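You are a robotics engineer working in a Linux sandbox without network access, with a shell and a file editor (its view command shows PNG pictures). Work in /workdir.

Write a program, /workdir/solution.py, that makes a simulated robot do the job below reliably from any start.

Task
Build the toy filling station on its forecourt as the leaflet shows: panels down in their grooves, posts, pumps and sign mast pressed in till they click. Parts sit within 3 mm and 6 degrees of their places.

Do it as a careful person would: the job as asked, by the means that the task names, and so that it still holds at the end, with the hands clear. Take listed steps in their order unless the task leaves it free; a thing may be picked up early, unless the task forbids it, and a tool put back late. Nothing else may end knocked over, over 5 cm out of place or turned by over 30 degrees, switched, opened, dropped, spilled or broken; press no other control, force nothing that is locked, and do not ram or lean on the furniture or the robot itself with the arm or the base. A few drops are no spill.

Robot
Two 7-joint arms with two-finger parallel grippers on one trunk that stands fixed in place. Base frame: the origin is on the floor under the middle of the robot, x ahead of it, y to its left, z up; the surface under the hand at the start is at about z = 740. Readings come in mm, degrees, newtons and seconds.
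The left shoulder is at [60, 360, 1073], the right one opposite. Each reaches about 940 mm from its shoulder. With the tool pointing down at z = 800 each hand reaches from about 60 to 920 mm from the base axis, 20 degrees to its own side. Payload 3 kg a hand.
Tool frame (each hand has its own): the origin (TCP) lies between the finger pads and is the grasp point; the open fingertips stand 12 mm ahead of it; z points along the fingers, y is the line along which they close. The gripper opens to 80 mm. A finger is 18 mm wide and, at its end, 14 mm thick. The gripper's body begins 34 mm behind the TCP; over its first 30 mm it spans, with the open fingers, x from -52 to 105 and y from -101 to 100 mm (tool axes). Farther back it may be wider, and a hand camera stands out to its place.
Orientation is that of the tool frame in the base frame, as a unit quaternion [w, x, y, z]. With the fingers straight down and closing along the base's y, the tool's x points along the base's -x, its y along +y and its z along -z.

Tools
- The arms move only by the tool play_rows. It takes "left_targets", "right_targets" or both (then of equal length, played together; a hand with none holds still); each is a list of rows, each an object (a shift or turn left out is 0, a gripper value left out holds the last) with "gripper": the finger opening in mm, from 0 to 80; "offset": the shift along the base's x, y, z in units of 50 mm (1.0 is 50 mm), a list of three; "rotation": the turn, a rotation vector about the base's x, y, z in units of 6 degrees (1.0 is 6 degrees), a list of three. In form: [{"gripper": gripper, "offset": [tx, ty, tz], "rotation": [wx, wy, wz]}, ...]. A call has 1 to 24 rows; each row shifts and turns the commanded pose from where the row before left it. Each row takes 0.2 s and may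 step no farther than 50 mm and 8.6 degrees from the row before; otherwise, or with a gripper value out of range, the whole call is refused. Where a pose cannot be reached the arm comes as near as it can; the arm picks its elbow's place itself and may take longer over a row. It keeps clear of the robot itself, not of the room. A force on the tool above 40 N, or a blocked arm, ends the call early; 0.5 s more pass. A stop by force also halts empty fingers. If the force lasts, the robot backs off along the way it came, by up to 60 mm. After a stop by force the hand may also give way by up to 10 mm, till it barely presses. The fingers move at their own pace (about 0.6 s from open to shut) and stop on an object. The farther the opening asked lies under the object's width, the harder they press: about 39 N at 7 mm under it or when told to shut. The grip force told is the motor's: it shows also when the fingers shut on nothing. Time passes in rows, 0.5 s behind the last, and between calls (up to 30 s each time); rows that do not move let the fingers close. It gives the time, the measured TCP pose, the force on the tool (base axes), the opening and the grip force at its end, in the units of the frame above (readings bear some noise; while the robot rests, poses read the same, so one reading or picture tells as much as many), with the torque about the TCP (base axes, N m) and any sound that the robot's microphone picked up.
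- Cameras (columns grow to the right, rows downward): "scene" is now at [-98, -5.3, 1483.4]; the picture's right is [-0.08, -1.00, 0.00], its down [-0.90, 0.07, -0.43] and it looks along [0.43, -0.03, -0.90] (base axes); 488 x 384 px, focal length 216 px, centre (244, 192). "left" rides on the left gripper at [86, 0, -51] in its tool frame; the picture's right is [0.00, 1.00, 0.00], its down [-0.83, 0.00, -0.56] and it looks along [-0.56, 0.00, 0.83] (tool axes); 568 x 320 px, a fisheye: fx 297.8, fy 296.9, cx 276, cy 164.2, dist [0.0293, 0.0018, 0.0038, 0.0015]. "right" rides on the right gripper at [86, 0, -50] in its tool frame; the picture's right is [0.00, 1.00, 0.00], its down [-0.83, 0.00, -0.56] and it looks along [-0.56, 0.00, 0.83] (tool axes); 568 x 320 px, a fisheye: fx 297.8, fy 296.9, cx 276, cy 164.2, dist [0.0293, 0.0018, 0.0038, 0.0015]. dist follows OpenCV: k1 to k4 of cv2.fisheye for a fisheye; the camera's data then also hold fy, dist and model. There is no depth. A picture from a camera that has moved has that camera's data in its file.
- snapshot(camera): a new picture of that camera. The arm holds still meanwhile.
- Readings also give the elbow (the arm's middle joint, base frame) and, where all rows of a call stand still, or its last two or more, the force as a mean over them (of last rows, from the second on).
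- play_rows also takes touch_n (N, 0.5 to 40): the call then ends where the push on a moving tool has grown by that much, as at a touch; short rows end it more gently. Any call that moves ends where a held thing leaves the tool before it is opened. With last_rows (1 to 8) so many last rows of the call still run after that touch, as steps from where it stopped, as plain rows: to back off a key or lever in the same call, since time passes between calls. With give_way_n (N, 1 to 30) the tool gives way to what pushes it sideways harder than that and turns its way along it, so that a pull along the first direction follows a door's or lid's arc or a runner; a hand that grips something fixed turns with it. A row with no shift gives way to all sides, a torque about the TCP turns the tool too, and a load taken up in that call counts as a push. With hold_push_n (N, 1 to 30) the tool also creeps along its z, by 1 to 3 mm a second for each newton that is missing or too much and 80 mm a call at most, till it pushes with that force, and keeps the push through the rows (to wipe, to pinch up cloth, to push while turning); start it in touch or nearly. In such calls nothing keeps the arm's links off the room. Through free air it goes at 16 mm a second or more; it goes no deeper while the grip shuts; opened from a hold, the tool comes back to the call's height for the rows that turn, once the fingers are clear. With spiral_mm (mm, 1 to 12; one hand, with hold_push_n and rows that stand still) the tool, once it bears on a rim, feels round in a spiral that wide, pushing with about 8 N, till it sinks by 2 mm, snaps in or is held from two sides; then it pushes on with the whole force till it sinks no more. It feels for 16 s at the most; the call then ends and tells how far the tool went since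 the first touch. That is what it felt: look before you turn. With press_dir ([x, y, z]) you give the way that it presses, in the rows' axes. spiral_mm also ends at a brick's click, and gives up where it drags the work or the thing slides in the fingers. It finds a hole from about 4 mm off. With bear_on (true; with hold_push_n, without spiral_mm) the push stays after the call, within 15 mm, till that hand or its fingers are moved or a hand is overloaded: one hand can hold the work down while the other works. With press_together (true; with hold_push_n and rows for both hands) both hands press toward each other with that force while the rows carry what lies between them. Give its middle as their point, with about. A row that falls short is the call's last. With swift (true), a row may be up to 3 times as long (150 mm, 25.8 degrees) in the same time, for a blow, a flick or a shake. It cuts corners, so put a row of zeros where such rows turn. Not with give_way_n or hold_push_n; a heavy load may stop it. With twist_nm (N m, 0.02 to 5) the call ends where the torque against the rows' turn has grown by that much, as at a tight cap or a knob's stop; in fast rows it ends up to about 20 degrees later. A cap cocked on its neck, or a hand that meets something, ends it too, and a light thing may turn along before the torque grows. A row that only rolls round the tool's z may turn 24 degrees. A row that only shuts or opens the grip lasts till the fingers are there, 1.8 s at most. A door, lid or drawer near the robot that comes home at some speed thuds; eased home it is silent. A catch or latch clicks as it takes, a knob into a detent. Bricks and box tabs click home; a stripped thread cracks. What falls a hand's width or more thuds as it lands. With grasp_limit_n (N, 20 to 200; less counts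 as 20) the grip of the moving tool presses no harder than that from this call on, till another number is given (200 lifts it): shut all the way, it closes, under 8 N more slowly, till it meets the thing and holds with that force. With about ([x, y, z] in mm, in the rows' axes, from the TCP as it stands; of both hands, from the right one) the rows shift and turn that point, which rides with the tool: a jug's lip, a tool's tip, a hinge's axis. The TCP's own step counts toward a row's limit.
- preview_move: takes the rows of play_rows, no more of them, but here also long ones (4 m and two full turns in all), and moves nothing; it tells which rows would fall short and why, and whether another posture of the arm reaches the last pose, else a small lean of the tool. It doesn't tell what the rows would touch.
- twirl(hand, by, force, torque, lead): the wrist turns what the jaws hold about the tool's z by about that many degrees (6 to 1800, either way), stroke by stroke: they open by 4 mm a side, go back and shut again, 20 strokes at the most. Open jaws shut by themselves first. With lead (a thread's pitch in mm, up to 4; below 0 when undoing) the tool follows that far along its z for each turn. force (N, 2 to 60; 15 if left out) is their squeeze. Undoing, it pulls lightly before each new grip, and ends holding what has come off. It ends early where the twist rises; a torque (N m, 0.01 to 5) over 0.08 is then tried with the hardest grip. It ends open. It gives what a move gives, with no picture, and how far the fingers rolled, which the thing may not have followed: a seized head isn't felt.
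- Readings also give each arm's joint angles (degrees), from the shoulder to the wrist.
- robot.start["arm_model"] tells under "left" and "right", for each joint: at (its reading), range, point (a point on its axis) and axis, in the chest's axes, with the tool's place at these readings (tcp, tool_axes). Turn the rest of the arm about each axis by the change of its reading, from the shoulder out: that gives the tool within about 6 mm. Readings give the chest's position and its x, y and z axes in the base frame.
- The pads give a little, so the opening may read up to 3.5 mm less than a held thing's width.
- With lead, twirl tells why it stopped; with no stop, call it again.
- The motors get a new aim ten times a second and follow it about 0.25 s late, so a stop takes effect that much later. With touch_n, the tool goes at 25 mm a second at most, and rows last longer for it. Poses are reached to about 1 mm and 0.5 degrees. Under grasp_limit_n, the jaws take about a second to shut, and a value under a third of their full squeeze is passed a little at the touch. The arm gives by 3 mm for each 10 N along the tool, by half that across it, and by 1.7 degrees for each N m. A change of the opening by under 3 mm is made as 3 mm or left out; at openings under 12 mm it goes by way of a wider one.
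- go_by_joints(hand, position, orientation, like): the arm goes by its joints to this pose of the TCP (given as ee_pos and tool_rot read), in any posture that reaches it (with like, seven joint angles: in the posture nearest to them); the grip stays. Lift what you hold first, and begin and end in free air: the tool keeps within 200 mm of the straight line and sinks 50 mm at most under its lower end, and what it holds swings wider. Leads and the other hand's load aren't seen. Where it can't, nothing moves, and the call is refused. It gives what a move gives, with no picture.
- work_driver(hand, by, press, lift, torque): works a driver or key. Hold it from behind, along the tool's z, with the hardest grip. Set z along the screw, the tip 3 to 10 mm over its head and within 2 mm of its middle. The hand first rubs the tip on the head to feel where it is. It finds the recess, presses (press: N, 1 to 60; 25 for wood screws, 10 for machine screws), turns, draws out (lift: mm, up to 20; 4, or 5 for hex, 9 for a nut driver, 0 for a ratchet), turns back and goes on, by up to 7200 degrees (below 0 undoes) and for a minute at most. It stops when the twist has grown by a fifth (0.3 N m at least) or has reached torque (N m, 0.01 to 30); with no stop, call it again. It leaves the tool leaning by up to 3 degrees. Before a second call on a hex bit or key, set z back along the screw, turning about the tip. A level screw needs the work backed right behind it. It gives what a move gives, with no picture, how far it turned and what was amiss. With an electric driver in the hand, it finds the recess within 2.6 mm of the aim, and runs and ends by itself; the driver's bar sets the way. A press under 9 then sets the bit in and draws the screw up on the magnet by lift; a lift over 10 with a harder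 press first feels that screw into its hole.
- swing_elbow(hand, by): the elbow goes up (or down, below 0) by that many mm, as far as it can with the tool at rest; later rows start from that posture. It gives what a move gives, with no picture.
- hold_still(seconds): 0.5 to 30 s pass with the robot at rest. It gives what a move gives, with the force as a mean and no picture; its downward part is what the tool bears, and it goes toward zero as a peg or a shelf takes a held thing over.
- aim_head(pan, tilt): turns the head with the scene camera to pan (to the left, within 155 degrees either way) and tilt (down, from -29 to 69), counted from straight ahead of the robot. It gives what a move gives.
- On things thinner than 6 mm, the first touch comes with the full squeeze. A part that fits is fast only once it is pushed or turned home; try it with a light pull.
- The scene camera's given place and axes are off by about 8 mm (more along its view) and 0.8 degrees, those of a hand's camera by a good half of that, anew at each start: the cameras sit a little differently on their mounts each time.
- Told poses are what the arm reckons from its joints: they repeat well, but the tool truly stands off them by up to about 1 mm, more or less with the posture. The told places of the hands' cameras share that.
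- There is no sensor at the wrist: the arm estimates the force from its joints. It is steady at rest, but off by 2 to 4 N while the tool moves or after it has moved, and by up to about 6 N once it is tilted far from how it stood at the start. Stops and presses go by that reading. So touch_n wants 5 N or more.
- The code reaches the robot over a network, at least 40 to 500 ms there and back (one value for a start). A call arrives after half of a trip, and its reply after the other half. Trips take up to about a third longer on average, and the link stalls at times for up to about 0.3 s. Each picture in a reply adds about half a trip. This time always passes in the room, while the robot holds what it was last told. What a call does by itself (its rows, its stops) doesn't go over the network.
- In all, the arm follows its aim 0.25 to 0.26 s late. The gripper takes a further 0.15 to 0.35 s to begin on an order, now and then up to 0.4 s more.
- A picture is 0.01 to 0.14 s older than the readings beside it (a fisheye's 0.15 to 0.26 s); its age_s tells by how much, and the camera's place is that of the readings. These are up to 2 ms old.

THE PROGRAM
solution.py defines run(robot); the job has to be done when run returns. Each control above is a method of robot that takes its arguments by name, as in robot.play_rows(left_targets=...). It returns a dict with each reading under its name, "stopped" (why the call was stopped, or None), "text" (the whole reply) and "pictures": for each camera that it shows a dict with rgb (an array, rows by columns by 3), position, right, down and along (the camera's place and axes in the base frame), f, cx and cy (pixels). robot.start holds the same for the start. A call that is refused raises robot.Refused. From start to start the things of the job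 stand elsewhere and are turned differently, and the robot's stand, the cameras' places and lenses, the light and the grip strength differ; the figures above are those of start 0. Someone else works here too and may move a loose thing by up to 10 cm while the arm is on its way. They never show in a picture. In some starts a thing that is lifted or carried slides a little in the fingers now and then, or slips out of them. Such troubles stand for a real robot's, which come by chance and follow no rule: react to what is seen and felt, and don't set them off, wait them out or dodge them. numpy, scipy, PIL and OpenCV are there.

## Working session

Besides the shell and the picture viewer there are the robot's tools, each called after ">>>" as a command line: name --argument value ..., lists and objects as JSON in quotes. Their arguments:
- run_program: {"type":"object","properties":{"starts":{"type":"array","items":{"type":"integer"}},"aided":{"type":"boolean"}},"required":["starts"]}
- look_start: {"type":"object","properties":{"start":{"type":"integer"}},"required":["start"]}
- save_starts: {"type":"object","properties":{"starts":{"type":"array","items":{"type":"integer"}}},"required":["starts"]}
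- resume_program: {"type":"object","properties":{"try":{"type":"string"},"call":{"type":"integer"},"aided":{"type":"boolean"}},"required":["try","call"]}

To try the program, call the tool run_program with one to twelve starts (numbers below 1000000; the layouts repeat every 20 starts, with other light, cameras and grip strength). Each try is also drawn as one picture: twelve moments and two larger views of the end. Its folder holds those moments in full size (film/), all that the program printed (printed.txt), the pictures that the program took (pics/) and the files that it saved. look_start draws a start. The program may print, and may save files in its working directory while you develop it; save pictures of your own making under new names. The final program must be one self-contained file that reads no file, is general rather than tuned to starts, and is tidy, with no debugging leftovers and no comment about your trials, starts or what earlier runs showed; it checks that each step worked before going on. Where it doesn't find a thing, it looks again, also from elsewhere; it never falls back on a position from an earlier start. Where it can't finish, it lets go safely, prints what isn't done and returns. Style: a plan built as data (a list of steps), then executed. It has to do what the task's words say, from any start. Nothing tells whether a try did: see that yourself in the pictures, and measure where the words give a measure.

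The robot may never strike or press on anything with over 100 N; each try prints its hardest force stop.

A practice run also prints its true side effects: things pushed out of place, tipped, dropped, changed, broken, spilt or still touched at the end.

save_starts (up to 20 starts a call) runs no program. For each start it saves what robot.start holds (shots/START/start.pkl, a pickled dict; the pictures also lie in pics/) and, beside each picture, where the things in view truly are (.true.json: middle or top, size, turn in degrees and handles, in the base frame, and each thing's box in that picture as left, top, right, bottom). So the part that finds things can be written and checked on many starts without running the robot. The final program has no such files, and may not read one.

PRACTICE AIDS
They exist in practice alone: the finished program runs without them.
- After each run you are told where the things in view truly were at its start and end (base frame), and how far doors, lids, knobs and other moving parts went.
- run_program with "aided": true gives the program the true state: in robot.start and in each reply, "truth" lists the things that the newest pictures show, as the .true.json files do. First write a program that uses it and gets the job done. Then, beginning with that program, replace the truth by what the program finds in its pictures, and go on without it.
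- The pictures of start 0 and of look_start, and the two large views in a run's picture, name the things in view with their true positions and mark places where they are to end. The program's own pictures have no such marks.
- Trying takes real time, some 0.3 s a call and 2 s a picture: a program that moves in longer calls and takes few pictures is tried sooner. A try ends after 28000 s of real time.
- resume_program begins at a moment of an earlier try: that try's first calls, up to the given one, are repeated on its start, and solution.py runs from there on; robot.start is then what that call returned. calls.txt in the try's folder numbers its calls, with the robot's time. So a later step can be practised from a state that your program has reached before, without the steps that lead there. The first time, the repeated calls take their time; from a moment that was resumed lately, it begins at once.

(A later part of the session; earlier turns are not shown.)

```bash
cd /workdir && cat src/a_geom.py src/b_shapes.py src/e_parts.py
```

```text
"""Builds the toy filling station as its leaflet shows.

The parts are found by fitting their shapes to the hand cameras' pictures. Grips and
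hand-overs are chosen with a model of the arms and hands, and every step is checked.
Lengths are in mm, angles in degrees; a pose is a 4 x 4 matrix.
"""
import contextlib
import functools
import itertools

import cv2
import numpy as np
from scipy.spatial import ConvexHull
from scipy.spatial.transform import Rotation

inv = np.linalg.inv
norm = np.linalg.norm


# ---------------------------------------------------------------- poses

def pose(place=(0, 0, 0), axes=np.eye(3)):
    T = np.eye(4)
    T[:3, :3], T[:3, 3] = axes, place
    return T


def shift(x=0.0, y=0.0, z=0.0):
    return pose((x, y, z))


def twist(v):
    return pose(v[:3], Rotation.from_rotvec(np.radians(v[3:])).as_matrix())


def turn(axis, angle):
    return twist(np.eye(6)[3 + "xyz".index(axis)] * angle)


def rotvec(axes):
    return np.degrees(Rotation.from_matrix(axes[:3, :3]).as_rotvec())


def apply(T, points):
    return np.asarray(points, float) @ T[:3, :3].T + T[:3, 3]


def unit(v):
    return v / (norm(v, axis=-1, keepdims=True) + 1e-12)


def apart(A, B):
    """Distance and angle between two poses."""
    return norm(A[:3, 3] - B[:3, 3]), norm(rotvec(A @ inv(B)))


def between(A, B, share):
    axes = Rotation.from_rotvec(np.radians(rotvec(B @ inv(A))) * share).as_matrix()
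    return pose(A[:3, 3] + share * (B[:3, 3] - A[:3, 3]), axes @ A[:3, :3])


def heading(T):
    return np.degrees(np.arctan2(T[1, 0], T[0, 0]))


def lean(tool):
    """How far the fingers point away from straight down."""
    return np.degrees(np.arccos(np.clip(-tool[2, 2], -1, 1)))


DOWN = turn("y", 180)


# ---------------------------------------------------------------- shapes of the kit

def box(x, y, z):
    """Corners of a box; a single number stands for a span about zero."""
    spans = [(-s / 2, s / 2) if np.isscalar(s) else s for s in (x, y, z)]
    return np.array(list(itertools.product(*spans)), float)


def prism(outline, low, high):
    return np.array([(x, y, z) for x, y in outline for z in (low, high)], float)


def rectangle(x, y, width, depth):
    return [(x + i * width / 2, y + j * depth / 2) for i, j in ((-1, -1), (1, -1), (1, 1), (-1, 1))]


def circle(x, y, radius, sides=12):
    return [(x + radius * np.cos(a), y + radius * np.sin(a))
            for a in (np.arange(sides) + 0.5) * 2 * np.pi / sides]


def planes_of(corners):
    return np.unique(np.round(ConvexHull(corners).equations, 5) + 0.0, axis=0)


class Shape:
    """A rigid thing: convex pieces that take up room, and edges that show in a picture."""

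    def __init__(self, spacing=2.0):
        self.spacing = spacing
        self.pieces, self.planes, self.colours, self.lines, self.skin, self.labels = [], [], [], [], [], []

    def solid(self, corners, colour=None, rounded=0.0):
        """Adds a convex piece; without a colour its edges are not looked for."""
        planes = planes_of(corners)
        self.pieces.append(corners)
        self.planes.append(planes)
        self.colours.append(colour)
        on = np.abs(corners @ planes[:, :3].T + planes[:, 3]) < 0.01
        for i, j in itertools.combinations(range(len(planes)), 2):
            ends = corners[on[:, i] & on[:, j]]
            if len(ends) == 2:
                self.skin.append(np.linspace(*ends, 2 + int(norm(ends[1] - ends[0]) / self.spacing / 3)))
                if colour:
                    self.lines.append((*ends, planes[i, :3], planes[j, :3], rounded, colour))
        return self

    def mark(self, outline, face, colour):
        """Adds a flat outline, given anticlockwise in the xy plane of the pose face."""
        points = apply(face, [(x, y, 0) for x, y in outline])
        self.labels.append((points, face[:3, 2]))
        for a, b in zip(points, np.roll(points, -1, axis=0)):
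            self.lines.append((a, b, face[:3, 2], np.cross(unit(b - a), face[:3, 2]), -1.0, colour))
        return self

    def finish(self):
        rows = []
        for index, (a, b, first, second, rounded, colour) in enumerate(self.lines):
            length = norm(b - a)
            margin = min(1.0 + max(rounded, 0), length / 2)
            for s in np.linspace(margin, length - margin, max(1, round((length - margin) / self.spacing))):
                rows.append((a + unit(b - a) * s, unit(b - a), first, second, rounded, colour, index))
        if rows:
            point, _, first, second, rounded, _, _ = columns = [np.array(c) for c in zip(*rows)]
            aside = 0.2 * (first - second) + 0.05 * (first + second) * -1
            joint = (rounded >= 0) & ((self.distance(point + aside) < 0)
                                      | (self.distance(point - 0.1 * (first + second) - aside) < 0))
            (self.point, self.tangent, self.first, self.second,
             self.rounded, self.colour, self.line) = [c[~joint] for c in columns]
        self.corners, self.skin = np.vstack(self.pieces), np.unique(np.vstack(self.skin), axis=0)
        self.middle = (self.corners.min(0) + self.corners.max(0)) / 2
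        self.radius = norm(self.corners - self.middle, axis=1).max()
        return self

    def distance(self, points):
        """A lower bound of each point's distance to the shape; negative inside."""
        return np.min([(points @ p[:, :3].T + p[:, 3]).max(1) for p in self.planes], axis=0)

    def hides(self, points, eye):
        """Tells which points have the shape between them and the eye."""
        hidden = np.zeros(len(points), bool)
        for p in self.planes:
            start, end = points @ p[:, :3].T + p[:, 3], p[:, :3] @ eye + p[:, 3]
            cross = start / np.where(np.abs(start - end) < 1e-9, 1e-9, start - end)
            enter = np.where(start > 0, np.where(end > 0, 2.0, cross), 0.0).max(1)
            leave = np.where((start <= 0) & (end > 0), cross, 1.0).min(1)
            hidden |= enter < leave
        return hidden


# The forecourt's frame lies in the middle of its top: x to the ramp's end, y from the road
# to the back. A part's frame lies where it meets what it stands on, with the same axes.
SLAB, BOARD = 14.0, 8.0
BOARD_SIZE, BOARD_MIDDLE = (860, 340), (20, -15)
POST_HEIGHT, PEG = 69.0, 9.7
POST_HOLES = [(-102, 76), (-30, 76), (-102, 4), (-30, 4)]
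MAST_HOLE, RED_HOLE, GREEN_HOLE = (86, 72), (30, 22), (86, 22)
TAB_Y = -41.9
POST_HOLDERS = [(-185 - 55 * i, -95) for i in range(4)]
PANEL_HOLDERS = [(-210, 80), (-310, -5), (-210, -5)]
FRONT, BACK = turn("x", 90), turn("z", 180) @ turn("x", 90)


def forecourt_shape():
    shape = Shape(3.0).solid(box(229.8, 179.9, (-SLAB, 0)), "grey")
    shape.solid(prism([(114.9, TAB_Y - 9.6), (126.3, TAB_Y - 15.4), (126.3, TAB_Y + 15.4),
                       (114.9, TAB_Y + 9.6)], -SLAB, 0), "grey")
    shape.lines = [line for line in shape.lines if line[0][2] == line[1][2] == 0]
    for x, y in POST_HOLES + [MAST_HOLE]:
        shape.mark(rectangle(x, y, 10.55, 10.55), pose(), "dark")
    for x, y in (RED_HOLE, GREEN_HOLE):
        shape.mark(rectangle(x, y, 16.6, 8.6), pose(), "dark")
    for i in range(6):
        shape.mark(rectangle(-93.6 + 37.64 * i, -43.65, 23.1, 3.9), shift(z=0.4), "light")
    return shape.finish()


def holders_shape():
    """The sockets, clips and corner brackets on the kit's board."""
    shape = Shape()
    for x, y in POST_HOLDERS:
        shape.solid(box(21, 21, (-SLAB, -3)) + (x, y, 0))
    for (x, y), side in itertools.product(PANEL_HOLDERS, (-22, 22)):
        shape.solid(box(12, 19, (-SLAB, 2)) + (x + side, y, 0))
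    for x, y, width, depth in ((245, 96, 21, 21), (245, -101, 27, 19), (315, -101, 27, 19)):
        shape.solid(box(width, depth, (-SLAB, -3)) + (x, y, 0))
    for x, y in rectangle(0, 0, 219, 169):
        shape.solid(box(21, 21, (-SLAB, -6)) + (x, y, 0))
    return shape.finish()


def post_shape():
    shape = Shape().solid(box(10, 10, (-PEG, 0))).solid(box(8, 8, (0, POST_HEIGHT)))
    for x, y in rectangle(0, 0, 10.45, 10.45):
        shape.solid(box(5.6, 5.6, (0, POST_HEIGHT)) + (x, y, 0), "grey")
    return shape.solid(prism(circle(0, 0, 3.2, 8), POST_HEIGHT, 77)).finish()


def panel_shape(colour, opening=0.0, sill=0.0, lintel=0.0):
    shape = Shape()
    for x, z in (((-31.4, -opening / 2), (0, 68.8)), ((opening / 2, 31.4), (0, 68.8)),
                 (opening, (0, sill)), (opening, (lintel, 68.8))):
        if x and z[1]:
            shape.solid(box(x, 4, z), colour)
    return shape.finish()


def roof_shape():
    shape = Shape(3.0).solid(box(92, 92, (0, 8)), "red").solid(box(53.8, 15.9, (8, 28)), "grey", 1.0)
    for x, y in rectangle(0, 0, 72, 72):
        shape.mark(circle(x, y, 3.7), shift(z=8), "dark")
    return shape.finish()


def mast_shape():
    shape = Shape().solid(box(10, 10, (-PEG, 0)), "yellow").solid(box(13.5, 13.5, (0, 61.8)), "yellow")
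    shape.solid(box(39.8, 14.2, (61.8, 95.7)), "yellow", 2.5)
    for side in (FRONT, BACK):
        shape.mark(rectangle(0, 78.8, 34.25, 28.25), side @ shift(z=7.35), "pale")
    return shape.finish()


def pump_shape(colour):
    shape = Shape().solid(box(15.85, 7.95, (-PEG, 0)), colour).solid(box(27.85, 19.7, (0, 53.65)), colour, 2.4)
    for side in (FRONT, BACK):
        shape.mark(rectangle(0, 37.85, 20.15, 22.15), side @ shift(z=10.25), "pale")
    return shape.finish()


def ramp_shape():
    shape = Shape()
    for side in (-1, 1):
        shape.solid(box((0.3, 55.1), (28.05, 31.8), (0, 20)) * (1, side, 1), "yellow")
        shape.solid(prism([(0.1, 11.25), (12.1, 16.8), (12.1, 28.05), (0.1, 28.05)], 0, SLAB) * (1, side, 1), "grey")
    slope = [(x, y, z) for x, z in ((12.1, 0), (49, 0), (12.1, SLAB)) for y in (-28.05, 28.05)]
    return shape.solid(np.array(slope, float), "grey").finish()


@functools.lru_cache(maxsize=None)
def fingers_shape(gap):
    shape = Shape()
    for side in (-1, 1):
        for corners in (box(18, (0, 15), (-10, 12)),
                        np.vstack([box(18, (3, 15), (-11, -10)), box(21, (8, 27), (-35, -22))])):
            shape.solid((corners + (0, gap / 2, 0)) * (1, side, 1))
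    return shape.finish()


def hand_shape():
    """The hand with its camera and wrist, in the tool's frame."""
    shape = Shape(4.0)
    shape.solid(np.vstack([box(38, 196, (-35, -34)), box(48, 206, (-100, -48)), box(62, 90, (-100, -60))]))
    shape.solid(box((-52, -25), 40, (-90, -45)))
    shape.solid(np.vstack([box((71, 106), 34, (-78, -45)), box((25, 26), 14, (-106, -90))]))
    shape.solid(prism(circle(0, 0, 90, 8), -140, -105)).solid(prism(circle(0, 0, 55, 8), -260, -100))
    return shape.finish()


def ground_shape():
    """The table and the kit's board on it."""
    shape = Shape(100.0).solid(box(2400, 1600, (-SLAB - 60, -SLAB - BOARD)))
    return shape.solid(box(*BOARD_SIZE, (-SLAB - BOARD, -SLAB)) + (*BOARD_MIDDLE, 0)).finish()


def backdrop_shape():
    """The room behind the board, where the leaflet stands and the hands do well to keep out."""
    return Shape(20.0).solid(np.vstack([box(900, (175, 480), (-SLAB - BOARD, -SLAB)),
                                        box(900, (350, 480), (240, 250))])).finish()


# ---------------------------------------------------------------- the parts and the plan

class Grip:
    """A way to hold a part: the tool's pose in the part's frame."""

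    def __init__(self, at, width, cost=0.0):
        self.pose, self.width, self.cost = at, width, cost


def grips(*holds):
    """Grips all round each hold: (closing axis, width, middle, how far the tool may stay back, cost)."""
    found = []
    for axis, width, middle, backs, cost in holds:
        for side, angle, back in itertools.product((1, -1), range(0, 360, 10), backs):
            y = side * np.eye(3)["xyz".index(axis)]
            z = apply(turn(axis, angle), np.roll(y, 1))
            at = pose(middle - back * z, np.column_stack([np.cross(y, z), y, z]))
            found.append(Grip(at, width, cost + (back - backs[0]) / 10))
    return found


class Kind:
    """What parts of one kind have in common.

    lead is how far a part goes down once it has entered its place, rests are the attitudes
    in which it can lie, and twins the turns that leave it looking the same.
    """

    def __init__(self, shape, colour, lead, grips, rests, twins=(0, 180), clicks=False):
        self.shape, self.colour, self.lead, self.grips, self.clicks = shape, colour, lead, grips, clicks
        self.rests, self.twins = rests, [turn("z", angle) for angle in twins]


UPRIGHT, ON_BACK, ON_SIDE, ON_HEAD = np.eye(4), turn("x", -90), turn("y", 90), turn("x", 180)


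def panel(colour, *opening):
    holds = grips(("y", 4.0, (0, 0, 60), [0], 0), ("x", 62.8, (0, 0, 18), [10.5], 1))
    return Kind(panel_shape(colour, *opening), colour, 68.8, holds, [ON_BACK])


def pump(colour):
    holds = grips(*[(axis, width, (0, 0, z), [0, 4, 8], 0)
                    for axis, width in (("x", 27.9), ("y", 19.8)) for z in (10, 44)],
                  ("z", 63.4, (0, 0, 22), [0, 4, 8], 2))
    return Kind(pump_shape(colour), colour, PEG, holds, [ON_BACK, ON_SIDE, ON_HEAD], clicks=True)


POST = Kind(post_shape(), "grey", PEG,
            grips(*[(axis, 16.0, (0, 0, z), backs, 0) for axis in "xy" for z, backs in ((59, [0]), (14, [6, 9]))]),
            [ON_BACK], (0, 90, 180, 270), clicks=True)
MAST = Kind(mast_shape(), "yellow", PEG,
            grips(*[(axis, 13.5, (0, 0, z), [7, 10], 0) for axis in "xy" for z in (6, 17, 28, 39, 50)],
                  ("y", 14.2, (0, 0, 85), [0], 0), ("x", 39.8, (0, 0, 85), [0, 7, 10], 0),
                  ("x", 39.8, (0, 0, 72), [7, 10], 0)),
            [ON_BACK, turn("y", 81)], clicks=True)
ROOF = Kind(roof_shape(), "red", 8.0, grips(("y", 15.9, (0, 0, 18), [4, 7], 0)), [UPRIGHT])
RAMP = Kind(ramp_shape(), "yellow", SLAB,
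            grips(*[("y", 63.6, (x, 0, 10), [4, 7, 15], cost) for x, cost in ((27, 0), (12, 0.5), (43, 0.5))],
                  *[("x", 54.8, (27.7, y, 10), [4, 7, 15], 3) for y in (-25, 25)]),
            [UPRIGHT, ON_HEAD, ON_BACK], (0,))


class Part(Body):
    """One step of the plan: a part, its place on the forecourt and the holder that it comes in.

    Its pose is None while it isn't known where it is.
    """

    def __init__(self, name, kind, place, holder=None):
        self.__dict__.update(vars(kind))
        super().__init__(kind.shape, None)
        self.name, self.place, self.holder = name, place, holder
        self.placed, self.last, self.failed = False, None, []
        self.nose, self.top = kind.shape.corners[:, 2].min(), kind.shape.corners[:, 2].max()

    def lose(self):
        self.last, self.pose, self.placed = self.middle, None, False

    def is_near(self, one, other, distance, angle):
        gaps = [apart(one @ twin @ pose(self.shape.middle), other @ pose(self.shape.middle)) for twin in self.twins]
        return any(d < distance and a < angle for d, a in gaps)


def leaflet():
    """The steps in the leaflet's order."""
    wall, window, door = (shift(*holder, -SLAB) for holder in PANEL_HOLDERS)
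    return [
        *[Part(f"post {i + 1}", POST, shift(*hole), shift(*holder, -3))
          for i, (hole, holder) in enumerate(zip(POST_HOLES, POST_HOLDERS))],
        Part("yellow wall", panel("yellow"), shift(-66, 76), wall),
        Part("blue window", panel("blue", 42.5, 22.0, 49.8), shift(-102, 40) @ turn("z", 90), window),
        Part("red door", panel("red", 26.7, 0.0, 47.0), shift(-66, 4), door),
        Part("roof", ROOF, shift(-66, 40, POST_HEIGHT)),
        Part("sign mast", MAST, shift(*MAST_HOLE)),
        Part("red pump", pump("red"), shift(*RED_HOLE)),
        Part("green pump", pump("green"), shift(*GREEN_HOLE)),
        Part("ramp", RAMP, shift(115.5, TAB_Y, -SLAB)),
    ]
```

```bash
cd /workdir && cat src/f_arm.py src/i_job.py
```

```text
# ---------------------------------------------------------------- the arms

class Trouble(Exception):
    """A step did not go as it should."""


class Chain:
    """An arm's joints, from the model that the robot gives."""

    EASY = np.array([20.0, 5.0, 10.0, 125.0, 0.0, 55.0, -45.0])
    LOOSE = np.array([150.0, 150.0, 45.0, 120.0, 150.0, 150.0, 500.0])

    def __init__(self, model, chest):
        self.at = np.array(model["at"])
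        self.low, self.high = np.array(model["range"]).T
        self.low[3] = max(self.low[3], 35.0)
        self.points = apply(chest, model["point"])
        self.axes = unit(np.array(model["axis"]) @ chest[:3, :3].T)
        self.tool = chest @ pose(model["tcp"], Rotation.from_matrix(np.transpose(model["tool_axes"])).as_matrix())

    def forward(self, angles):
        """Tool poses, and the joints' points and axes, for rows of joint angles."""
        T, points, axes = np.tile(np.eye(4), (len(angles), 1, 1)), [], []
        for j, change in enumerate(np.radians(angles - self.at).T):
            points.append(T[:, :3, :3] @ self.points[j] + T[:, :3, 3])
            axes.append(T[:, :3, :3] @ self.axes[j])
            link = np.tile(np.eye(4), (len(angles), 1, 1))
            link[:, :3, :3] = Rotation.from_rotvec(np.outer(change, self.axes[j])).as_matrix()
            link[:, :3, 3] = self.points[j] - link[:, :3, :3] @ self.points[j]
            T = T @ link
        return T @ self.tool, np.stack(points, 1), np.stack(axes, 1)

    def strain(self, angles):
        """Measures whose squares tell how awkward a posture is, and their slopes."""
        near = np.maximum(angles - self.high + 25, 0) + np.minimum(angles - self.low - 25, 0)
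        return (angles - self.EASY) / self.LOOSE + near / 12, 1 / self.LOOSE + (near != 0) / 12

    def settle(self, targets, angles):
        """Joint angles near the given ones that reach the poses, and their cost; inf if none do."""
        for share in np.r_[np.full(30, 0.4), np.zeros(5)]:
            tools, points, axes = self.forward(angles)
            askew = Rotation.from_matrix(targets[:, :3, :3] @ tools[:, :3, :3].transpose(0, 2, 1))
            miss = np.hstack([(targets - tools)[:, :3, 3] / 300, askew.as_rotvec()])
            J = np.concatenate([np.cross(axes, tools[:, None, :3, 3] - points) / 300, axes], 2)
            strain, slope = self.strain(angles)
            give = (slope.min(1, keepdims=True) / slope) ** 2
            ease = -share * np.radians(strain / slope)
            rest = miss - np.einsum("nji,nj->ni", J, ease)
            stiff = np.einsum("nji,nj,njk->nik", J, give, J) + 1e-5 * np.eye(6)
            step = np.degrees(ease + give * (J @ np.linalg.solve(stiff, rest[..., None]))[..., 0])
            step /= np.maximum(np.abs(step).max(1, keepdims=True) / 25, 1)
            angles = np.clip(angles + step, self.low, self.high)
        return angles, np.where(norm(miss, axis=1) < 0.004, (strain ** 2).sum(1), np.inf)

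    def solve(self, targets):
        """The easiest posture for each pose, and its cost."""
        seeds = np.repeat([self.EASY + np.eye(7)[6] * wrist for wrist in (-90, 90)], len(targets), axis=0)
        angles, cost = self.settle(np.array([*targets, *targets]), seeds)
        best = cost.reshape(2, -1).argmin(0) * len(targets) + np.arange(len(targets))
        return angles[best], cost[best]


HAND = hand_shape()


class Arm:
    """One arm with its gripper and camera, and the part that it holds."""

    def __init__(self, name, robot, readings):
        self.name, self.robot, self.readings = name, robot, readings
        self.side = 1 if name == "left" else -1
        chest = pose(readings["chest position"], np.transpose(readings["chest axes"]))
        self.chain = Chain(robot.start["arm_model"][name], chest)
        self.camera = inv(self.tool) @ View(robot.start["pictures"][name]).told
        self.mount, self.forecourt = np.eye(4), None
        self.part = self.grip = None

    def read(self, key):
        return np.array(self.readings[f"{self.name}_{key}"], float)

    @property
    def tool(self):
        return pose(self.read("ee_pos"), Rotation.from_quat(np.roll(self.read("tool_rot"), -1)).as_matrix())

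    @property
    def gap(self):
        return float(self.read("finger_gap"))

    def bodies(self, tool):
        """The hand, the fingers and what they hold, with the tool at this pose."""
        held = [Body(self.part.shape, tool @ inv(self.grip.pose))] if self.part else []
        return [Body(HAND, tool), Body(fingers_shape(round(self.gap)), tool), *held]

    def is_at(self, target, distance=3.0, angle=2.0):
        return all(np.less(apart(self.tool, target), (distance, angle)))

    def take_in(self, reply):
        """Notes a reply's readings and whether the part is still held. Gives why the call stopped."""
        self.readings.update(reply)
        heard = str(reply.get("heard"))
        self.readings["clicks"] += heard.count("snap") - heard.count("pop")
        if self.part:
            self.part.pose = self.tool @ inv(self.grip.pose)
            if self.gap < max(self.grip.width - 4.5, 1.0):
                part, self.part = self.part, None
                part.lose()
                raise Trouble("it slipped out of the fingers")
        return reply["stopped"]

    def play(self, rows, **options):
        for first in range(0, len(rows), 24):
            stopped = self.take_in(self.robot.play_rows(**{f"{self.name}_targets": rows[first:first + 24]}, **options))
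            if stopped:
                return stopped
        return None

    def rows(self, way, pace, turning):
        rows = []
        for start, end in zip([self.tool, *way], way):
            distance, angle = apart(start, end)
            count = int(max(distance / pace, angle / turning)) + 1
            rows += count * [{"offset": ((end - start)[:3, 3] / count / 50).tolist(),
                              "rotation": (rotvec(end @ inv(start)) / count / 6).tolist()}]
        return rows

    def would_reach(self, way):
        reply = self.robot.preview_move(**{f"{self.name}_targets": self.rows(way, np.inf, np.inf)})
        return "fall short" not in reply["text"]

    def follow(self, way, pace=45.0, rest=0, opening=None, **options):
        """Moves through the poses, at pace mm a row, and then stands still for rest rows."""
        rows = self.rows(way, pace, 8.0) + rest * [{}]
        if opening is not None:
            rows[0] = {**rows[0], "gripper": float(opening)}
        return self.play(rows, **options)

    def push(self, *shifts, pace=2.0, **options):
        """Shifts the arm's aim by these vectors in turn, whatever holds the tool back."""
        counts = [int(norm(way) / pace) + 1 for way in shifts]
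        return self.play([{"offset": (np.asarray(way) / count / 50).tolist()}
                          for way, count in zip(shifts, counts) for _ in range(count)], **options)

    def home_in(self, point, spot):
        """Brings a point of the held part right over a spot.

        The arm does not follow very small steps, so each correction goes by way of a larger one.
        """
        aside = np.array([2.0, 2.0, 0.0])
        for _ in range(10):
            miss = (spot - apply(self.part.pose, point)) * (1, 1, 0)
            if norm(miss) < 0.27:
                break
            self.push(aside, 0.6 * miss - aside, pace=5.0)

    def open(self, opening):
        self.part = None
        self.play([{"gripper": float(opening)}])

    def shut_on(self, part, grip):
        self.play([{"gripper": 0.0}])
        self.play([{}])
        if not max(grip.width - 4.5, 1.0) <= self.gap <= grip.width + 2.5:
            return False
        self.part, self.grip = part, grip
        return True

    def look(self):
        view = View(self.robot.snapshot(camera=self.name)["pictures"][self.name], self.mount)
        view.tool = view.told @ inv(self.camera)
        view.screens = [Body(fingers_shape(round(self.gap)), view.tool)]
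        return view

    def facing(self, spot, distance, yaw, tilt):
        """The tool's pose at which the camera has the spot in the middle of its picture."""
        tool = turn("z", yaw) @ turn("y", tilt) @ DOWN
        camera = tool @ self.camera
        return shift(*(spot - distance * camera[:3, 2] - camera[:3, 3])) @ tool

    def raised(self, tool, ceiling):
        """The pose, lifted if need be till the hand and its load are above the ceiling."""
        return shift(z=max(ceiling - min(b.corners[:, 2].min() for b in self.bodies(tool)), 0)) @ tool

    def travel(self, target, ceiling, opening=None):
        """Goes to a pose: up till all is above the ceiling, across, and down."""
        (posture,), (cost,) = self.chain.solve([target])
        if cost == np.inf:
            raise Trouble(f"the {self.name} arm can't reach there")
        if not self.is_at(target, 15.0, 10.0):
            start, angles, shares = self.tool, self.read("joint angles"), np.linspace(0, 1, 7)
            turns = self.chain.forward(angles + np.outer(shares[1:-1], posture - angles))[0]
            way = [self.raised(pose(between(start, target, share)[:3, 3], T[:3, :3]), ceiling)
                   for share, T in zip(shares, [start, *turns, target])]
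            if self.follow([way[0], *way]):
                raise Trouble(f"the {self.name} arm was stopped on its way")
            strain = (self.chain.strain(self.read("joint angles")[None])[0] ** 2).sum()
            if strain > cost + 1.5 or not self.is_at(way[-1], 5.0, 3.0):
                self.follow([self.raised(self.tool, ceiling + 50)])
                self.go_by_joints(self.raised(target, ceiling + 50), posture)
        if self.follow([target], pace=20.0, rest=2, opening=opening) or not self.is_at(target):
            raise Trouble(f"the {self.name} arm did not get there")

    def press(self, force):
        """Presses down till it clicks or the force is reached, and eases off. Tells whether it clicked."""
        start, aim, clicks = self.tool[2, 3], 0.0, self.readings["clicks"]
        for step in (min(force / 2, 7.0), *[2.0] * 6):
            aim -= step
            if self.push((0, 0, -step)):
                break
            if self.readings["clicks"] > clicks or self.read("ft_force")[2] > force - 2.5:
                break
        if not self.readings["stopped"]:
            self.push((0, 0, self.tool[2, 3] - start - aim - 0.5))
        return self.readings["clicks"] > clicks

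    def go_by_joints(self, target, posture):
        orientation = np.roll(Rotation.from_matrix(target[:3, :3]).as_quat(), 1)
        try:
            return self.take_in(self.robot.go_by_joints(hand=self.name, position=target[:3, 3].tolist(),
                                                        orientation=orientation.tolist(), like=posture.tolist()))
        except self.robot.Refused as refusal:
            return str(refusal)


# ---------------------------------------------------------------- doing the steps

def take(site, part, hold):
    """Picks the part up, unless a close look shows that it lies otherwise than was thought."""
    arm = hold.arm
    site.go(arm, hold.tool @ shift(z=-HOVER), hold.opening)
    site.notice(arm.look())
    if part.pose is None or not part.is_near(part.pose, hold.at, 5, 5):
        return
    fresh = Hold(arm, hold.grip, part.pose)
    if crowding(site, part, fresh) == np.inf:
        return
    arm.follow([fresh.tool @ shift(z=-25)], pace=8.0, opening=fresh.opening)
    if arm.follow([fresh.tool], pace=5.0, touch_n=12) or not arm.shut_on(part, hold.grip):
        arm.open(fresh.opening)
        arm.follow([fresh.tool @ shift(z=-HOVER)], pace=10.0)
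        raise Trouble("the fingers did not get hold of it")
    arm.grip = Grip(centred(inv(fresh.at) @ arm.tool, hold.grip.pose), hold.grip.width)
    arm.push((0, 0, 20), pace=5.0)
    arm.push((0, 0, 40), pace=15.0)


def centred(grip, planned):
    """A grip as it is once the pads have squared the part between them."""
    off = inv(planned) @ grip
    return planned @ shift(off[0, 3], 0, off[2, 3]) @ turn("y", rotvec(off)[1])


def let_go(arm, opening):
    """Opens the fingers and draws them off the part."""
    arm.open(opening)
    arm.push(-20 * arm.tool[:3, 2], pace=5.0)
    arm.push((20 - HOVER) * arm.tool[:3, 2], pace=12.0)


def lay_aside(site, part):
    """Lays the part down where a hand can take it afresh."""
    first, last = detour(site, part)
    if not site.holder(part):
        take(site, part, first)
    if site.holder(part):
        site.go(last.arm, shift(z=25) @ last.tool)
        last.arm.push((0, 0, -27), touch_n=7)
        let_go(last.arm, last.opening)
        site.notice(last.arm.look())


def pass_on(site, part, giver, taker, at):
    """Passes the held part to the other hand, unless a look shows that it has slid."""
    old, new = giver.arm, taker.arm
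    opening = min(taker.grip.width + 14, 80)
    site.go(old, at @ old.grip.pose)
    new.travel(at @ taker.grip.pose @ shift(z=-170), site.ceiling, opening)
    new.follow([part.pose @ taker.grip.pose @ shift(z=-45)], pace=20.0, rest=2)
    try:
        old.play([{}])
        view = new.look()
        view.screens += old.bodies(old.tool)[:2]
        if not site.refit_held(old, [view], loose=2.0):
            return
        seen = part.pose
        if new.follow([seen @ taker.grip.pose], pace=5.0, touch_n=10) or not new.shut_on(part, taker.grip):
            new.open(opening)
            raise Trouble("the other hand did not get hold of it")
        new.grip = Grip(centred(inv(seen) @ new.tool, taker.grip.pose), taker.grip.width)
        old.open(min(old.grip.width + 14, 80))
    finally:
        empty = old if new.part else new
        empty.push(-30 * empty.tool[:3, 2], pace=10.0)
        empty.push(-100 * empty.tool[:3, 2], pace=25.0)
    new.play([{}])


def put(site, part, hold):
    """Brings the held part into its place while the other hand watches, and presses it home."""
    arm, place = hold.arm, inv(site.court.pose) @ hold.at

    def above(height):
        return site.court.pose @ place @ shift(z=height) @ arm.grip.pose

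    def height():
        return (inv(site.court.pose @ place) @ part.pose)[2, 3]

    site.go(arm, above(part.lead + 16))
    site.other(arm).travel(vantage(site, arm, part.lead + 16), site.ceiling, 80)
    for attempt in range(8):
        if not site.refit_held(arm, site.look_twice(arm)):
            return
        clicks = site.readings["clicks"]
        arm.follow([above(part.lead + 3)], pace=4.0)
        arm.home_in((0, 0, part.nose), apply(site.court.pose @ place, (0, 0, part.nose)))
        trace("gate", part, arm, height(), site.court.pose @ place, "")
        stopped = arm.push((0, 0, part.lead - 5 - height()), touch_n=20)
        trace("enter", part, arm, height(), site.court.pose @ place, stopped)
        if height() > part.lead - 3 and part.clicks and attempt >= 2:
            arm.play([{}], hold_push_n=8, spiral_mm=2, press_dir=[0, 0, -1])
            trace("spiral", part, arm, height(), site.court.pose @ place, "")
        if height() < part.lead - 3:
            stopped = arm.push((0, 0, 1.5 - height()), pace=4.0, touch_n=12)
            trace("down", part, arm, height(), site.court.pose @ place, stopped)
            if height() < 4 and site.readings["clicks"] == clicks:
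                arm.press(32.0 if part.clicks else 6.0)
            if height() < 4 and (site.readings["clicks"] > clicks or not part.clicks):
                break
        arm.push((0, 0, part.lead + 9 - height()), pace=4.0)
    else:
        raise Trouble("it would not go into its place")
    trace("home", part, arm, height(), site.court.pose @ place, "")
    let_go(arm, hold.opening)
    part.pose = site.court.pose @ place
    if not site.is_seated(part, site.look_twice(arm)):
        raise Trouble("it does not sit in its place")


def secure(site, near):
    """Presses posts, mast and pumps home again with the fingertips, if one was heard to pop out."""
    standing = [part for part in site.parts if part.placed and part.clicks]
    for part in sorted(standing, key=lambda part: norm(part.middle - near)):
        if site.readings["clicks"] >= len(standing):
            break
        tips = [Grip(shift(z=part.top + 14) @ turn("z", yaw) @ DOWN, 0.0) for yaw in range(0, 360, 30)]
        ways = [hold for arm in site.arms for hold in holds(arm, tips, [part.pose])
                if crowding(site, part, hold) < np.inf]
        if ways:
            hold = min(ways, key=lambda hold: hold.cost + hold.crowding)
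            site.go(hold.arm, shift(z=10) @ hold.tool, 0)
            hold.arm.push((0, 0, -11))
            hold.arm.press(28.0)
            hold.arm.push((0, 0, 40), pace=15.0)
    if site.readings["clicks"] < len(standing):
        print("a part was heard to pop out, and did not click again when pressed")
    site.readings["clicks"] = len(standing)


def trace(what, part, arm, height, place, note):
    off = inv(place) @ part.pose
    print("   ", what, f"h={height:.1f}", "nose", apply(off, (0, 0, part.nose))[:2], rotvec(off), "F", arm.read("ft_force"), "gap", arm.gap, note or "")


def do_step(site, part):
    """Gets one part into its place, taking up the work again after a mishap."""
    setbacks = 0
    for _ in range(24):
        way = None
        try:
            if part.placed:
                secure(site, part.middle)
                return True
            site.search([part])
            if part.pose is None or len(part.failed) > 16:
                break
            way = route(site, part) if setbacks < 2 or not site.holder(part) else None
            if not way:
                lay_aside(site, part)
            elif not site.holder(part):
                take(site, part, way[0])
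            elif way[2] is not None:
                pass_on(site, part, *way)
            else:
                put(site, part, way[1])
            setbacks = 0
        except Trouble as trouble:
            print(f"{part.name}: {trouble}")
            setbacks += 1
            part.failed += way[:2] if way else []
    return False


def clear_away(site):
    """Lays down what a hand still holds and takes both hands clear."""
    for arm in site.arms:
        with contextlib.suppress(Trouble):
            if arm.part:
                lay_aside(site, arm.part)
    for arm in site.arms:
        with contextlib.suppress(Trouble):
            site.park(arm)


def run(robot):
    plan = leaflet()
    site = Site(robot, plan)
    try:
        site.survey()
        for part in plan:
            print(part.name, site.left.readings["t"])
            if not do_step(site, part):
                break
    except Trouble as trouble:
        print(trouble)
    clear_away(site)
    undone = [part.name for part in plan if not part.placed]
    print("Not done: " + ", ".join(undone) if undone else "The filling station is built.")
```

```bash
cd /workdir && cat src/g_site.py src/h_route.py
```

```text
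# ---------------------------------------------------------------- knowing where things are

class Site:
    """The kit on the table as far as it is known, and the means to learn more."""

    SEARCH = [(290, 40), (290, -120), (30, -140), (-250, -10), (0, 50), (470, -40), (-250, -170), (-440, -20),
              (260, 190), (-200, 190), (170, -260), (-60, -280), (450, -220), (450, 160)]

    def __init__(self, robot, parts):
        self.robot, self.parts = robot, parts
        self.readings = readings = dict(robot.start, clicks=0)
        self.left, self.right = self.arms = [Arm(name, robot, readings) for name in ("left", "right")]
        self.court, self.holders, self.ground, self.backdrop = (
            Body(shape(), None) for shape in (forecourt_shape, holders_shape, ground_shape, backdrop_shape))
        self.ceiling = 870.0

    def other(self, arm):
        return self.right if arm is self.left else self.left

    def holder(self, part):
        return next((arm for arm in self.arms if arm.part is part), None)

    def things(self, but=None):
        """What stands on the board."""
        parts = [p for p in self.parts if p.pose is not None and p is not but and not self.holder(p)]
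        return [self.court, self.holders, *parts]

    def park(self, arm):
        parked = shift(430, 400 * arm.side, self.ceiling + 160) @ DOWN
        if not arm.is_at(parked, 10.0, 5.0):
            arm.travel(parked, self.ceiling)

    def go(self, arm, target, opening=None):
        """Sends one arm to a pose, with the other out of its way."""
        self.park(self.other(arm))
        arm.travel(target, self.ceiling, opening)

    def peer(self, arm, spot, distance, yaw=0.0, tilt=30.0):
        """Takes a picture of a spot, from as near to the wished side as the arm reaches."""
        stands = []
        for less_yaw, less_tilt in itertools.product((0, 0.35, 0.7), (0, 10, 20, 35, 50)):
            tool = arm.raised(arm.facing(spot, distance, yaw * (1 - less_yaw), tilt - less_tilt), self.ceiling)
            near = min(clearance(arm.bodies(tool), [self.backdrop]), 10.0)
            stands.append((less_yaw + less_tilt / 30 + (10 - near) / 5, tool))
        costs = arm.chain.solve([tool for _, tool in stands])[1] + [cost for cost, _ in stands]
        self.go(arm, stands[costs.argmin()][1], None if arm.part else 80)
        return arm.look()

    def find_forecourt(self):
        """Finds the forecourt with the head's camera, then with a hand's."""
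        for arm in self.arms:
            self.park(arm)
        for pan, tilt in ((0, 55), (20, 45), (-20, 45)):
            self.robot.aim_head(pan=pan, tilt=tilt)
            alike, at = rough_forecourt(View(self.robot.snapshot(camera="scene")["pictures"]["scene"]), 755.0)
            if alike < 0.25:
                continue
            self.backdrop.pose = at
            view = self.peer(self.left, at[:3, 3], 300)
            starts = [shift(x, y, 7) @ at for x in range(-42, 43, 14) for y in range(-14, 15, 14)]
            if best_fit([view], self.court, starts, (10, 10, 10, 1, 1, 3), (9, 5, 3)) > 0.45:
                return view
        raise Trouble("the forecourt was not found")

    def calibrate(self, arm):
        """Learns how a hand's camera sits on its mount, from pictures of the forecourt."""
        views = []
        freedoms = [Freedom([self.court], (8, 8, 8, 0.3, 0.3, 2)), Freedom(views, (4, 4, 5, 0.6, 0.6, 0.6))]
        for distance, yaw, tilt in ((240, 0, 30), (220, 0, -10), (220, 50, 5), (200, -20, 15), (220, -75, 15)):
            views.append(self.peer(arm, self.court.middle, distance, yaw * arm.side, tilt))
            (share, _), = fit(views, [self.court], freedoms, (12, 7, 4, 2), self.things(self.court))
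            arm.mount = twist(freedoms[1].shift)
        if share < 0.5:
            raise Trouble(f"the {arm.name} camera's pictures do not match the forecourt")
        arm.forecourt = self.court.pose

    def survey(self):
        self.find_forecourt()
        for arm in self.arms:
            self.settle_board()
            self.calibrate(arm)
        self.settle_board()
        self.search(self.parts)

    def settle_board(self):
        """Puts the board, and the parts in its holders, where the forecourt shows it to be."""
        level = shift(*self.court.pose[:3, 3]) @ turn("z", heading(self.court.pose))
        self.holders.pose = self.ground.pose = self.backdrop.pose = level
        self.ceiling = level[2, 3] + 115
        for part in self.parts:
            if part.holder is not None:
                part.pose = level @ part.holder

    def refit_forecourt(self, arm, view):
        """Fits the forecourt, with what is built on it, to one picture."""
        built = [p for p in self.parts if p.placed]
        for body in (*built, self.court):
            body.pose = arm.forecourt @ inv(self.court.pose) @ body.pose
        freedom = Freedom([self.court, *built], (1.5, 1.5, 0.7, 0.15, 0.15, 0.5), self.court.pose)
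        others = [b for b in self.things() if b not in freedom.things] + [a.part for a in self.arms if a.part]
        return fit([view], freedom.things, [freedom], (6, 3, 2), others)[0][0]

    def refit_lying(self, part, view, starts):
        """Fits a part that lies or stands somewhere; it may be propped up on something."""
        others, frame = self.things(part), shift(*apply(starts[0], part.shape.middle))
        share = best_fit([view], part, starts, (4, 4, 0.5, 0.3, 0.3, 6), (7, 4, 2), others, frame)
        flat = part.pose
        if best_fit([view], part, [flat], (4, 4, 4, 8, 8, 4), (6, 4, 3, 2), others, shift(*part.middle)) < share + 0.1:
            part.pose = flat
        return best_fit([view], part, [part.pose], np.zeros(6), (2,), others)

    def look_twice(self, arm):
        """Pictures from both hands, each fitted to the forecourt, in the working arm's reckoning."""
        watcher = self.other(arm)
        arm.play([{}])
        own, other = arm.look(), watcher.look()
        other.screens += arm.bodies(own.tool)[:2]
        self.refit_forecourt(watcher, other)
        seen = self.court.pose
        self.refit_forecourt(arm, own)
        other.pose = self.court.pose @ inv(seen) @ other.pose
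        return [own, other]

    def refit_held(self, arm, views, loose=0.7):
        """Fits a held part, which can have slid only along the pads. Tells whether it lay as was thought."""
        part, others, tool = arm.part, self.things(), arm.tool
        thought = tool @ inv(arm.grip.pose)
        share = best_fit(views, part, [thought], (2, loose, 2, 0.3, 1.5, 0.3), (6, 4, 3, 2), others, tool)
        near = part.pose
        if share < 0.65:
            slides = itertools.product((-7, 0, 7), (-5, 2, 9), (-24, -12, 0, 12, 24))
            starts = [tool @ shift(x, 0, z) @ turn("y", angle) @ inv(tool) @ thought for x, z, angle in slides]
            slid = best_fit(views, part, starts, (5, loose, 5, 0.3, 8, 0.3), (9, 5, 3, 2), others, tool)
            share, part.pose = (slid, part.pose) if slid > max(share + 0.06, 0.45) else (share, near)
        if share < 0.35:
            part.pose = thought
            raise Trouble("it can't be made out in the fingers")
        arm.grip = Grip(inv(part.pose) @ tool, arm.grip.width)
        return part.is_near(part.pose, thought, 4, 4)

    def is_seated(self, part, views):
        """Tells whether the pictures show the part in its place."""
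        place = self.court.pose @ part.place
        share = best_fit(views, part, [place], (2, 2, 3, 2, 2, 2), (8, 5, 3, 2), self.things(part))
        seated = share > 0.45 and part.is_near(part.pose, place, 2.5, 4)
        print("   sits", round(share, 2), p6(inv(place) @ part.pose))
        if seated:
            part.pose, part.placed = place, True
        elif share > 0.45:
            part.placed = False
        else:
            part.lose()
        return seated

    def notice(self, view):
        """Checks the parts that wait their turn against a picture, and looks for the missing ones."""
        waiting = [p for p in self.parts if not p.placed and not self.holder(p)]
        for part in waiting:
            if part.pose is not None and view.shows(part, self.things(part)):
                before = part.pose
                share = self.refit_lying(part, view, [before])
                if share < 0.55:
                    part.pose = before
                if share < 0.3:
                    part.lose()
        for part in waiting:
            starts = sightings(view, part, self.things(), self.ground) if part.pose is None else []
            if starts:
                share = self.refit_lying(part, view, starts)
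                if share > 0.35 and clearance([part], self.things(part)) > -3:
                    part.last = part.middle
                    if share > 0.55 and view.shows(part, []):
                        continue
                part.pose = None

    def search(self, wanted):
        """Looks over the table till the wanted parts are found, first where they were last glimpsed."""
        rounds, visited = iter(self.SEARCH), []
        while any(part.pose is None for part in wanted):
            hints = [part.last for part in wanted if part.pose is None and part.last is not None]
            hints = [hint for hint in hints if all(norm((hint - spot)[:2]) > 25 for spot in visited)]
            visited += hints[:1]
            x, y = apply(inv(self.ground.pose), hints[0])[:2] if hints else next(rounds, (None, None))
            if x is None:
                break
            arm = self.left if x < -40 else self.right
            self.notice(self.peer(arm, apply(self.ground.pose, (x, y, -SLAB)), 225 if hints else 290))


# ---------------------------------------------------------------- choosing grips

HOVER = 55.0
CLEARINGS = [(x, y) for x in (210, 260, 310, 360) for y in (-45, 0, 45)] + [(x, -138) for x in (-60, 0, 60)] \
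    + [(-260, 40), (-340, 70), (-260, -45)]


class Hold:
    """An arm's grip on a part at some pose, with the cost of the posture and the grip."""

    def __init__(self, arm, grip, at, cost=0.0):
        self.arm, self.grip, self.at, self.cost = arm, grip, at, cost
        self.tool = at @ grip.pose
        self.crowding, self.opening = None, min(grip.width + 14, 80)


def holds(arm, grips, poses, failed=()):
    """The grips that the arm can reach from above, on a part at any of the poses."""
    found = [Hold(arm, g, at) for at in poses for g in grips if lean(at @ g.pose) < 42]
    if found:
        for hold, cost in zip(found, arm.chain.solve([h.tool for h in found])[1]):
            across = max(50 - arm.side * hold.tool[1, 3], 0)
            hold.cost = cost + hold.grip.cost + (lean(hold.tool) / 20) ** 2 + (across / 170) ** 2
            hold.cost += sum(old.arm is arm and all(np.less(apart(old.tool, hold.tool), (15, 25))) for old in failed)
    return [h for h in found if h.cost < 12]


def crowding(site, part, hold):
    """The cost of how near the hand comes to things, on its way to the hold and away; inf if it hits."""
    if hold.crowding is not None:
        return hold.crowding
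    hold.crowding, things = np.inf, site.things(part)
    itself = Body(part.shape, hold.at)
    near = [hold.tool @ shift(z=-back) for back in (0, 15, 35, HOVER)]
    stations = near + [shift(z=up) @ hold.tool for up in (12, 30)]
    for some in (stations[:1], stations):
        hands = [Body(HAND, tool) for tool in some]
        hand = min(clearance(hands, [*things, site.ground], 12.0), clearance(hands[:1], [itself], 12.0) + 3)
        if hand < 3:
            return np.inf
    fingers = []
    for spare, cost in ((14, 0.0), (7, 0.5)):
        opening = min(max(hold.grip.width + spare, 13), 80)
        wide = [Body(fingers_shape(round(opening)), tool) for tool in stations]
        shut = [Body(fingers_shape(round(hold.grip.width)), hold.tool)]
        least = min(clearance(wide + shut, things, 5.0), clearance(wide[:len(near)], [itself], 5.0) + 2)
        if least > 0.7 and clearance(wide[:1], [site.ground], 5.0) > 0.7:
            fingers.append((cost + 0.4 * (5 - min(least, 5)), opening))
    if fingers:
        cost, hold.opening = min(fingers)
        cost += 0.2 * (12 - hand) + 0.1 * (10 - clearance(hands, [site.backdrop], 10.0))
        eye = (shift(z=20) @ hold.tool @ hold.arm.camera)[:3, 3]
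        seen = in_sight(apply(shift(z=PEG + 1) @ hold.at, part.shape.point[::4]), eye, things).mean()
        hold.crowding = cost + 6 * max(0.6 - seen, 0)
    return hold.crowding


def meeting(site, part, giver, taker):
    """The cost of passing the part from one hold to the other, and its pose for that."""
    pointing = {hold.arm: hold.grip.pose[:3, 2] for hold in (giver, taker)}
    if not -0.9 < pointing[site.left] @ pointing[site.right] < 0.6:
        return np.inf, None
    least = 15.0
    for one, two in ((giver, taker), (taker, giver)):
        fixed = [Body(HAND, one.grip.pose), Body(fingers_shape(round(one.grip.width)), one.grip.pose)]
        for back in (0, 25):
            tool = two.grip.pose @ shift(z=-back)
            moving = [Body(HAND, tool), Body(fingers_shape(round(min(two.grip.width + 14, 80))), tool)]
            least = clearance(fixed, moving, least)
            if least < 4:
                return np.inf, None
    up, left = -unit(pointing[site.left] + pointing[site.right]), unit(pointing[site.right] - pointing[site.left])
    upright = inv(pose(part.shape.middle, np.column_stack([np.cross(left, up), left, up])))
    poses, costs = [], []
    for (x, cost), swing, tilt in itertools.product(((170, 0.0), (60, 0.3)), (0, -30, 30), (0, -25, -45)):
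        at = turn("z", swing) @ turn("y", tilt) @ upright
        at = shift(*apply(site.ground.pose, (x, -20, 0))[:2]) @ at
        lowest = min(Body(HAND, at @ hold.grip.pose).corners[:, 2].min() for hold in (giver, taker))
        poses.append(shift(z=site.ceiling - min(lowest, -part.shape.radius)) @ at)
        costs.append(cost)
    for hold in (giver, taker):
        costs = costs + hold.arm.chain.solve([at @ hold.grip.pose for at in poses])[1]
    return 3 + costs.min() + 0.15 * (15 - least), poses[costs.argmin()]


def ways_to_take(site, part):
    """The holds on a part where it lies, or the one that a hand has on it."""
    holder = site.holder(part)
    if not holder:
        return [hold for arm in site.arms for hold in holds(arm, part.grips, [part.pose], part.failed)]
    hold = Hold(holder, holder.grip, part.pose)
    hold.crowding = 0.0
    return [hold]


def route(site, part):
    """The best way to get a part to its place, if there is one: the hold that takes it, the one
    that puts it down, and its pose for a hand-over between them, or None where one hand does both."""
    goals = [site.court.pose @ part.place @ twin for twin in part.twins]
    holder, takes = site.holder(part), ways_to_take(site, part)
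    puts = [hold for arm in site.arms
            for hold in holds(arm, [arm.grip] if arm is holder else part.grips, goals, part.failed)]
    pairs = [(take.cost + put.cost, take, put) for take in takes for put in puts if take.arm is not put.arm]
    pairs = [(cost + 3, take, put) for cost, take, put in pairs]
    pairs += [(take.cost + put.cost + apart(take.tool, put.tool)[1] / 200, take, put)
              for take in takes for put in puts if take.arm is put.arm and take.grip is put.grip]
    least, best, meetings = np.inf, None, 0
    for cost, take, put in sorted(pairs, key=lambda pair: pair[0]):
        if cost >= least or (best and meetings > 60):
            break
        for hold in (take, put):
            cost += crowding(site, part, hold) if cost < least else 0
        at = None
        if cost < least and take.arm is not put.arm:
            extra, at = meeting(site, part, take, put)
            cost, meetings = cost + extra - 3, meetings + (at is not None)
        if cost < least:
            least, best = cost, (take, put, at)
    return best


def detour(site, part):
    """A way to a spot with room all round: the hold that takes the part and the one that lays it there."""
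    takes = sorted(ways_to_take(site, part), key=lambda hold: hold.cost)
    takes = itertools.islice((hold for hold in takes if crowding(site, part, hold) < np.inf), 6)
    take = min(takes, key=lambda hold: hold.cost + hold.crowding, default=None)
    if not take:
        raise Trouble("no way was found to take hold of it")
    attitude = DOWN @ inv(take.grip.pose) if lean(take.tool) > 41 else part.pose
    spots = [apply(site.ground.pose, (*spot, 0)) for spot in CLEARINGS]
    poses = [lay(part.shape, turn("z", yaw) @ pose(axes=attitude[:3, :3]), spot, site.ground)
             for spot in spots if norm((spot - part.middle)[:2]) > 30 for yaw in range(0, 360, 30)]
    lays = holds(take.arm, [take.grip], poses)
    for hold in lays:
        room = clearance([Body(part.shape, hold.at)], site.things(part), 25.0)
        hold.cost += (25 - room) / 3 + norm((hold.tool - take.tool)[:3, 3]) / 200 if room > 6 else np.inf
    for hold in sorted(lays, key=lambda hold: hold.cost):
        if hold.cost + crowding(site, part, hold) < np.inf:
            return take, hold
    raise Trouble("no room was found to lay it down")


def vantage(site, arm, travel):
    """A pose from which the other hand's camera shows the held part from the side, all the way down."""
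    watcher, part, things = site.other(arm), arm.part, site.things()
    work = [body for z in (-travel, 0, HOVER - travel) for body in arm.bodies(shift(z=z) @ arm.tool)]
    points, spot = apply(part.pose, part.shape.point[::3]), part.middle - (0, 0, 25)
    stands = [watcher.facing(spot, distance, -watcher.side * yaw, tilt)
              for distance in (240, 270, 300, 330) for yaw in range(30, 136, 15) for tilt in (-12, -26)]
    costs = watcher.chain.solve(stands)[1]
    for i, tool in enumerate(stands):
        eye = (tool @ watcher.camera)[:3, 3]
        seen = in_sight(points, eye, things + arm.bodies(arm.tool)[:2]).mean()
        costs[i] += 8 * (1 - seen) + 4 * (1 - abs(unit(eye - spot) @ arm.tool[:3, 1])) + norm(eye - spot) / 50
    for i in np.argsort(costs)[:np.isfinite(costs).sum()]:
        hand, nearer = watcher.bodies(stands[i]), stands[i] @ shift(z=8)
        if clearance(hand, [*things, site.backdrop]) > 15 and clearance(hand, work, 40.0) > 35 \
                and watcher.would_reach([nearer, shift(z=travel) @ nearer, shift(z=travel - HOVER) @ nearer]):
            return stands[i]
    raise Trouble("the other hand finds no place to watch from")
```

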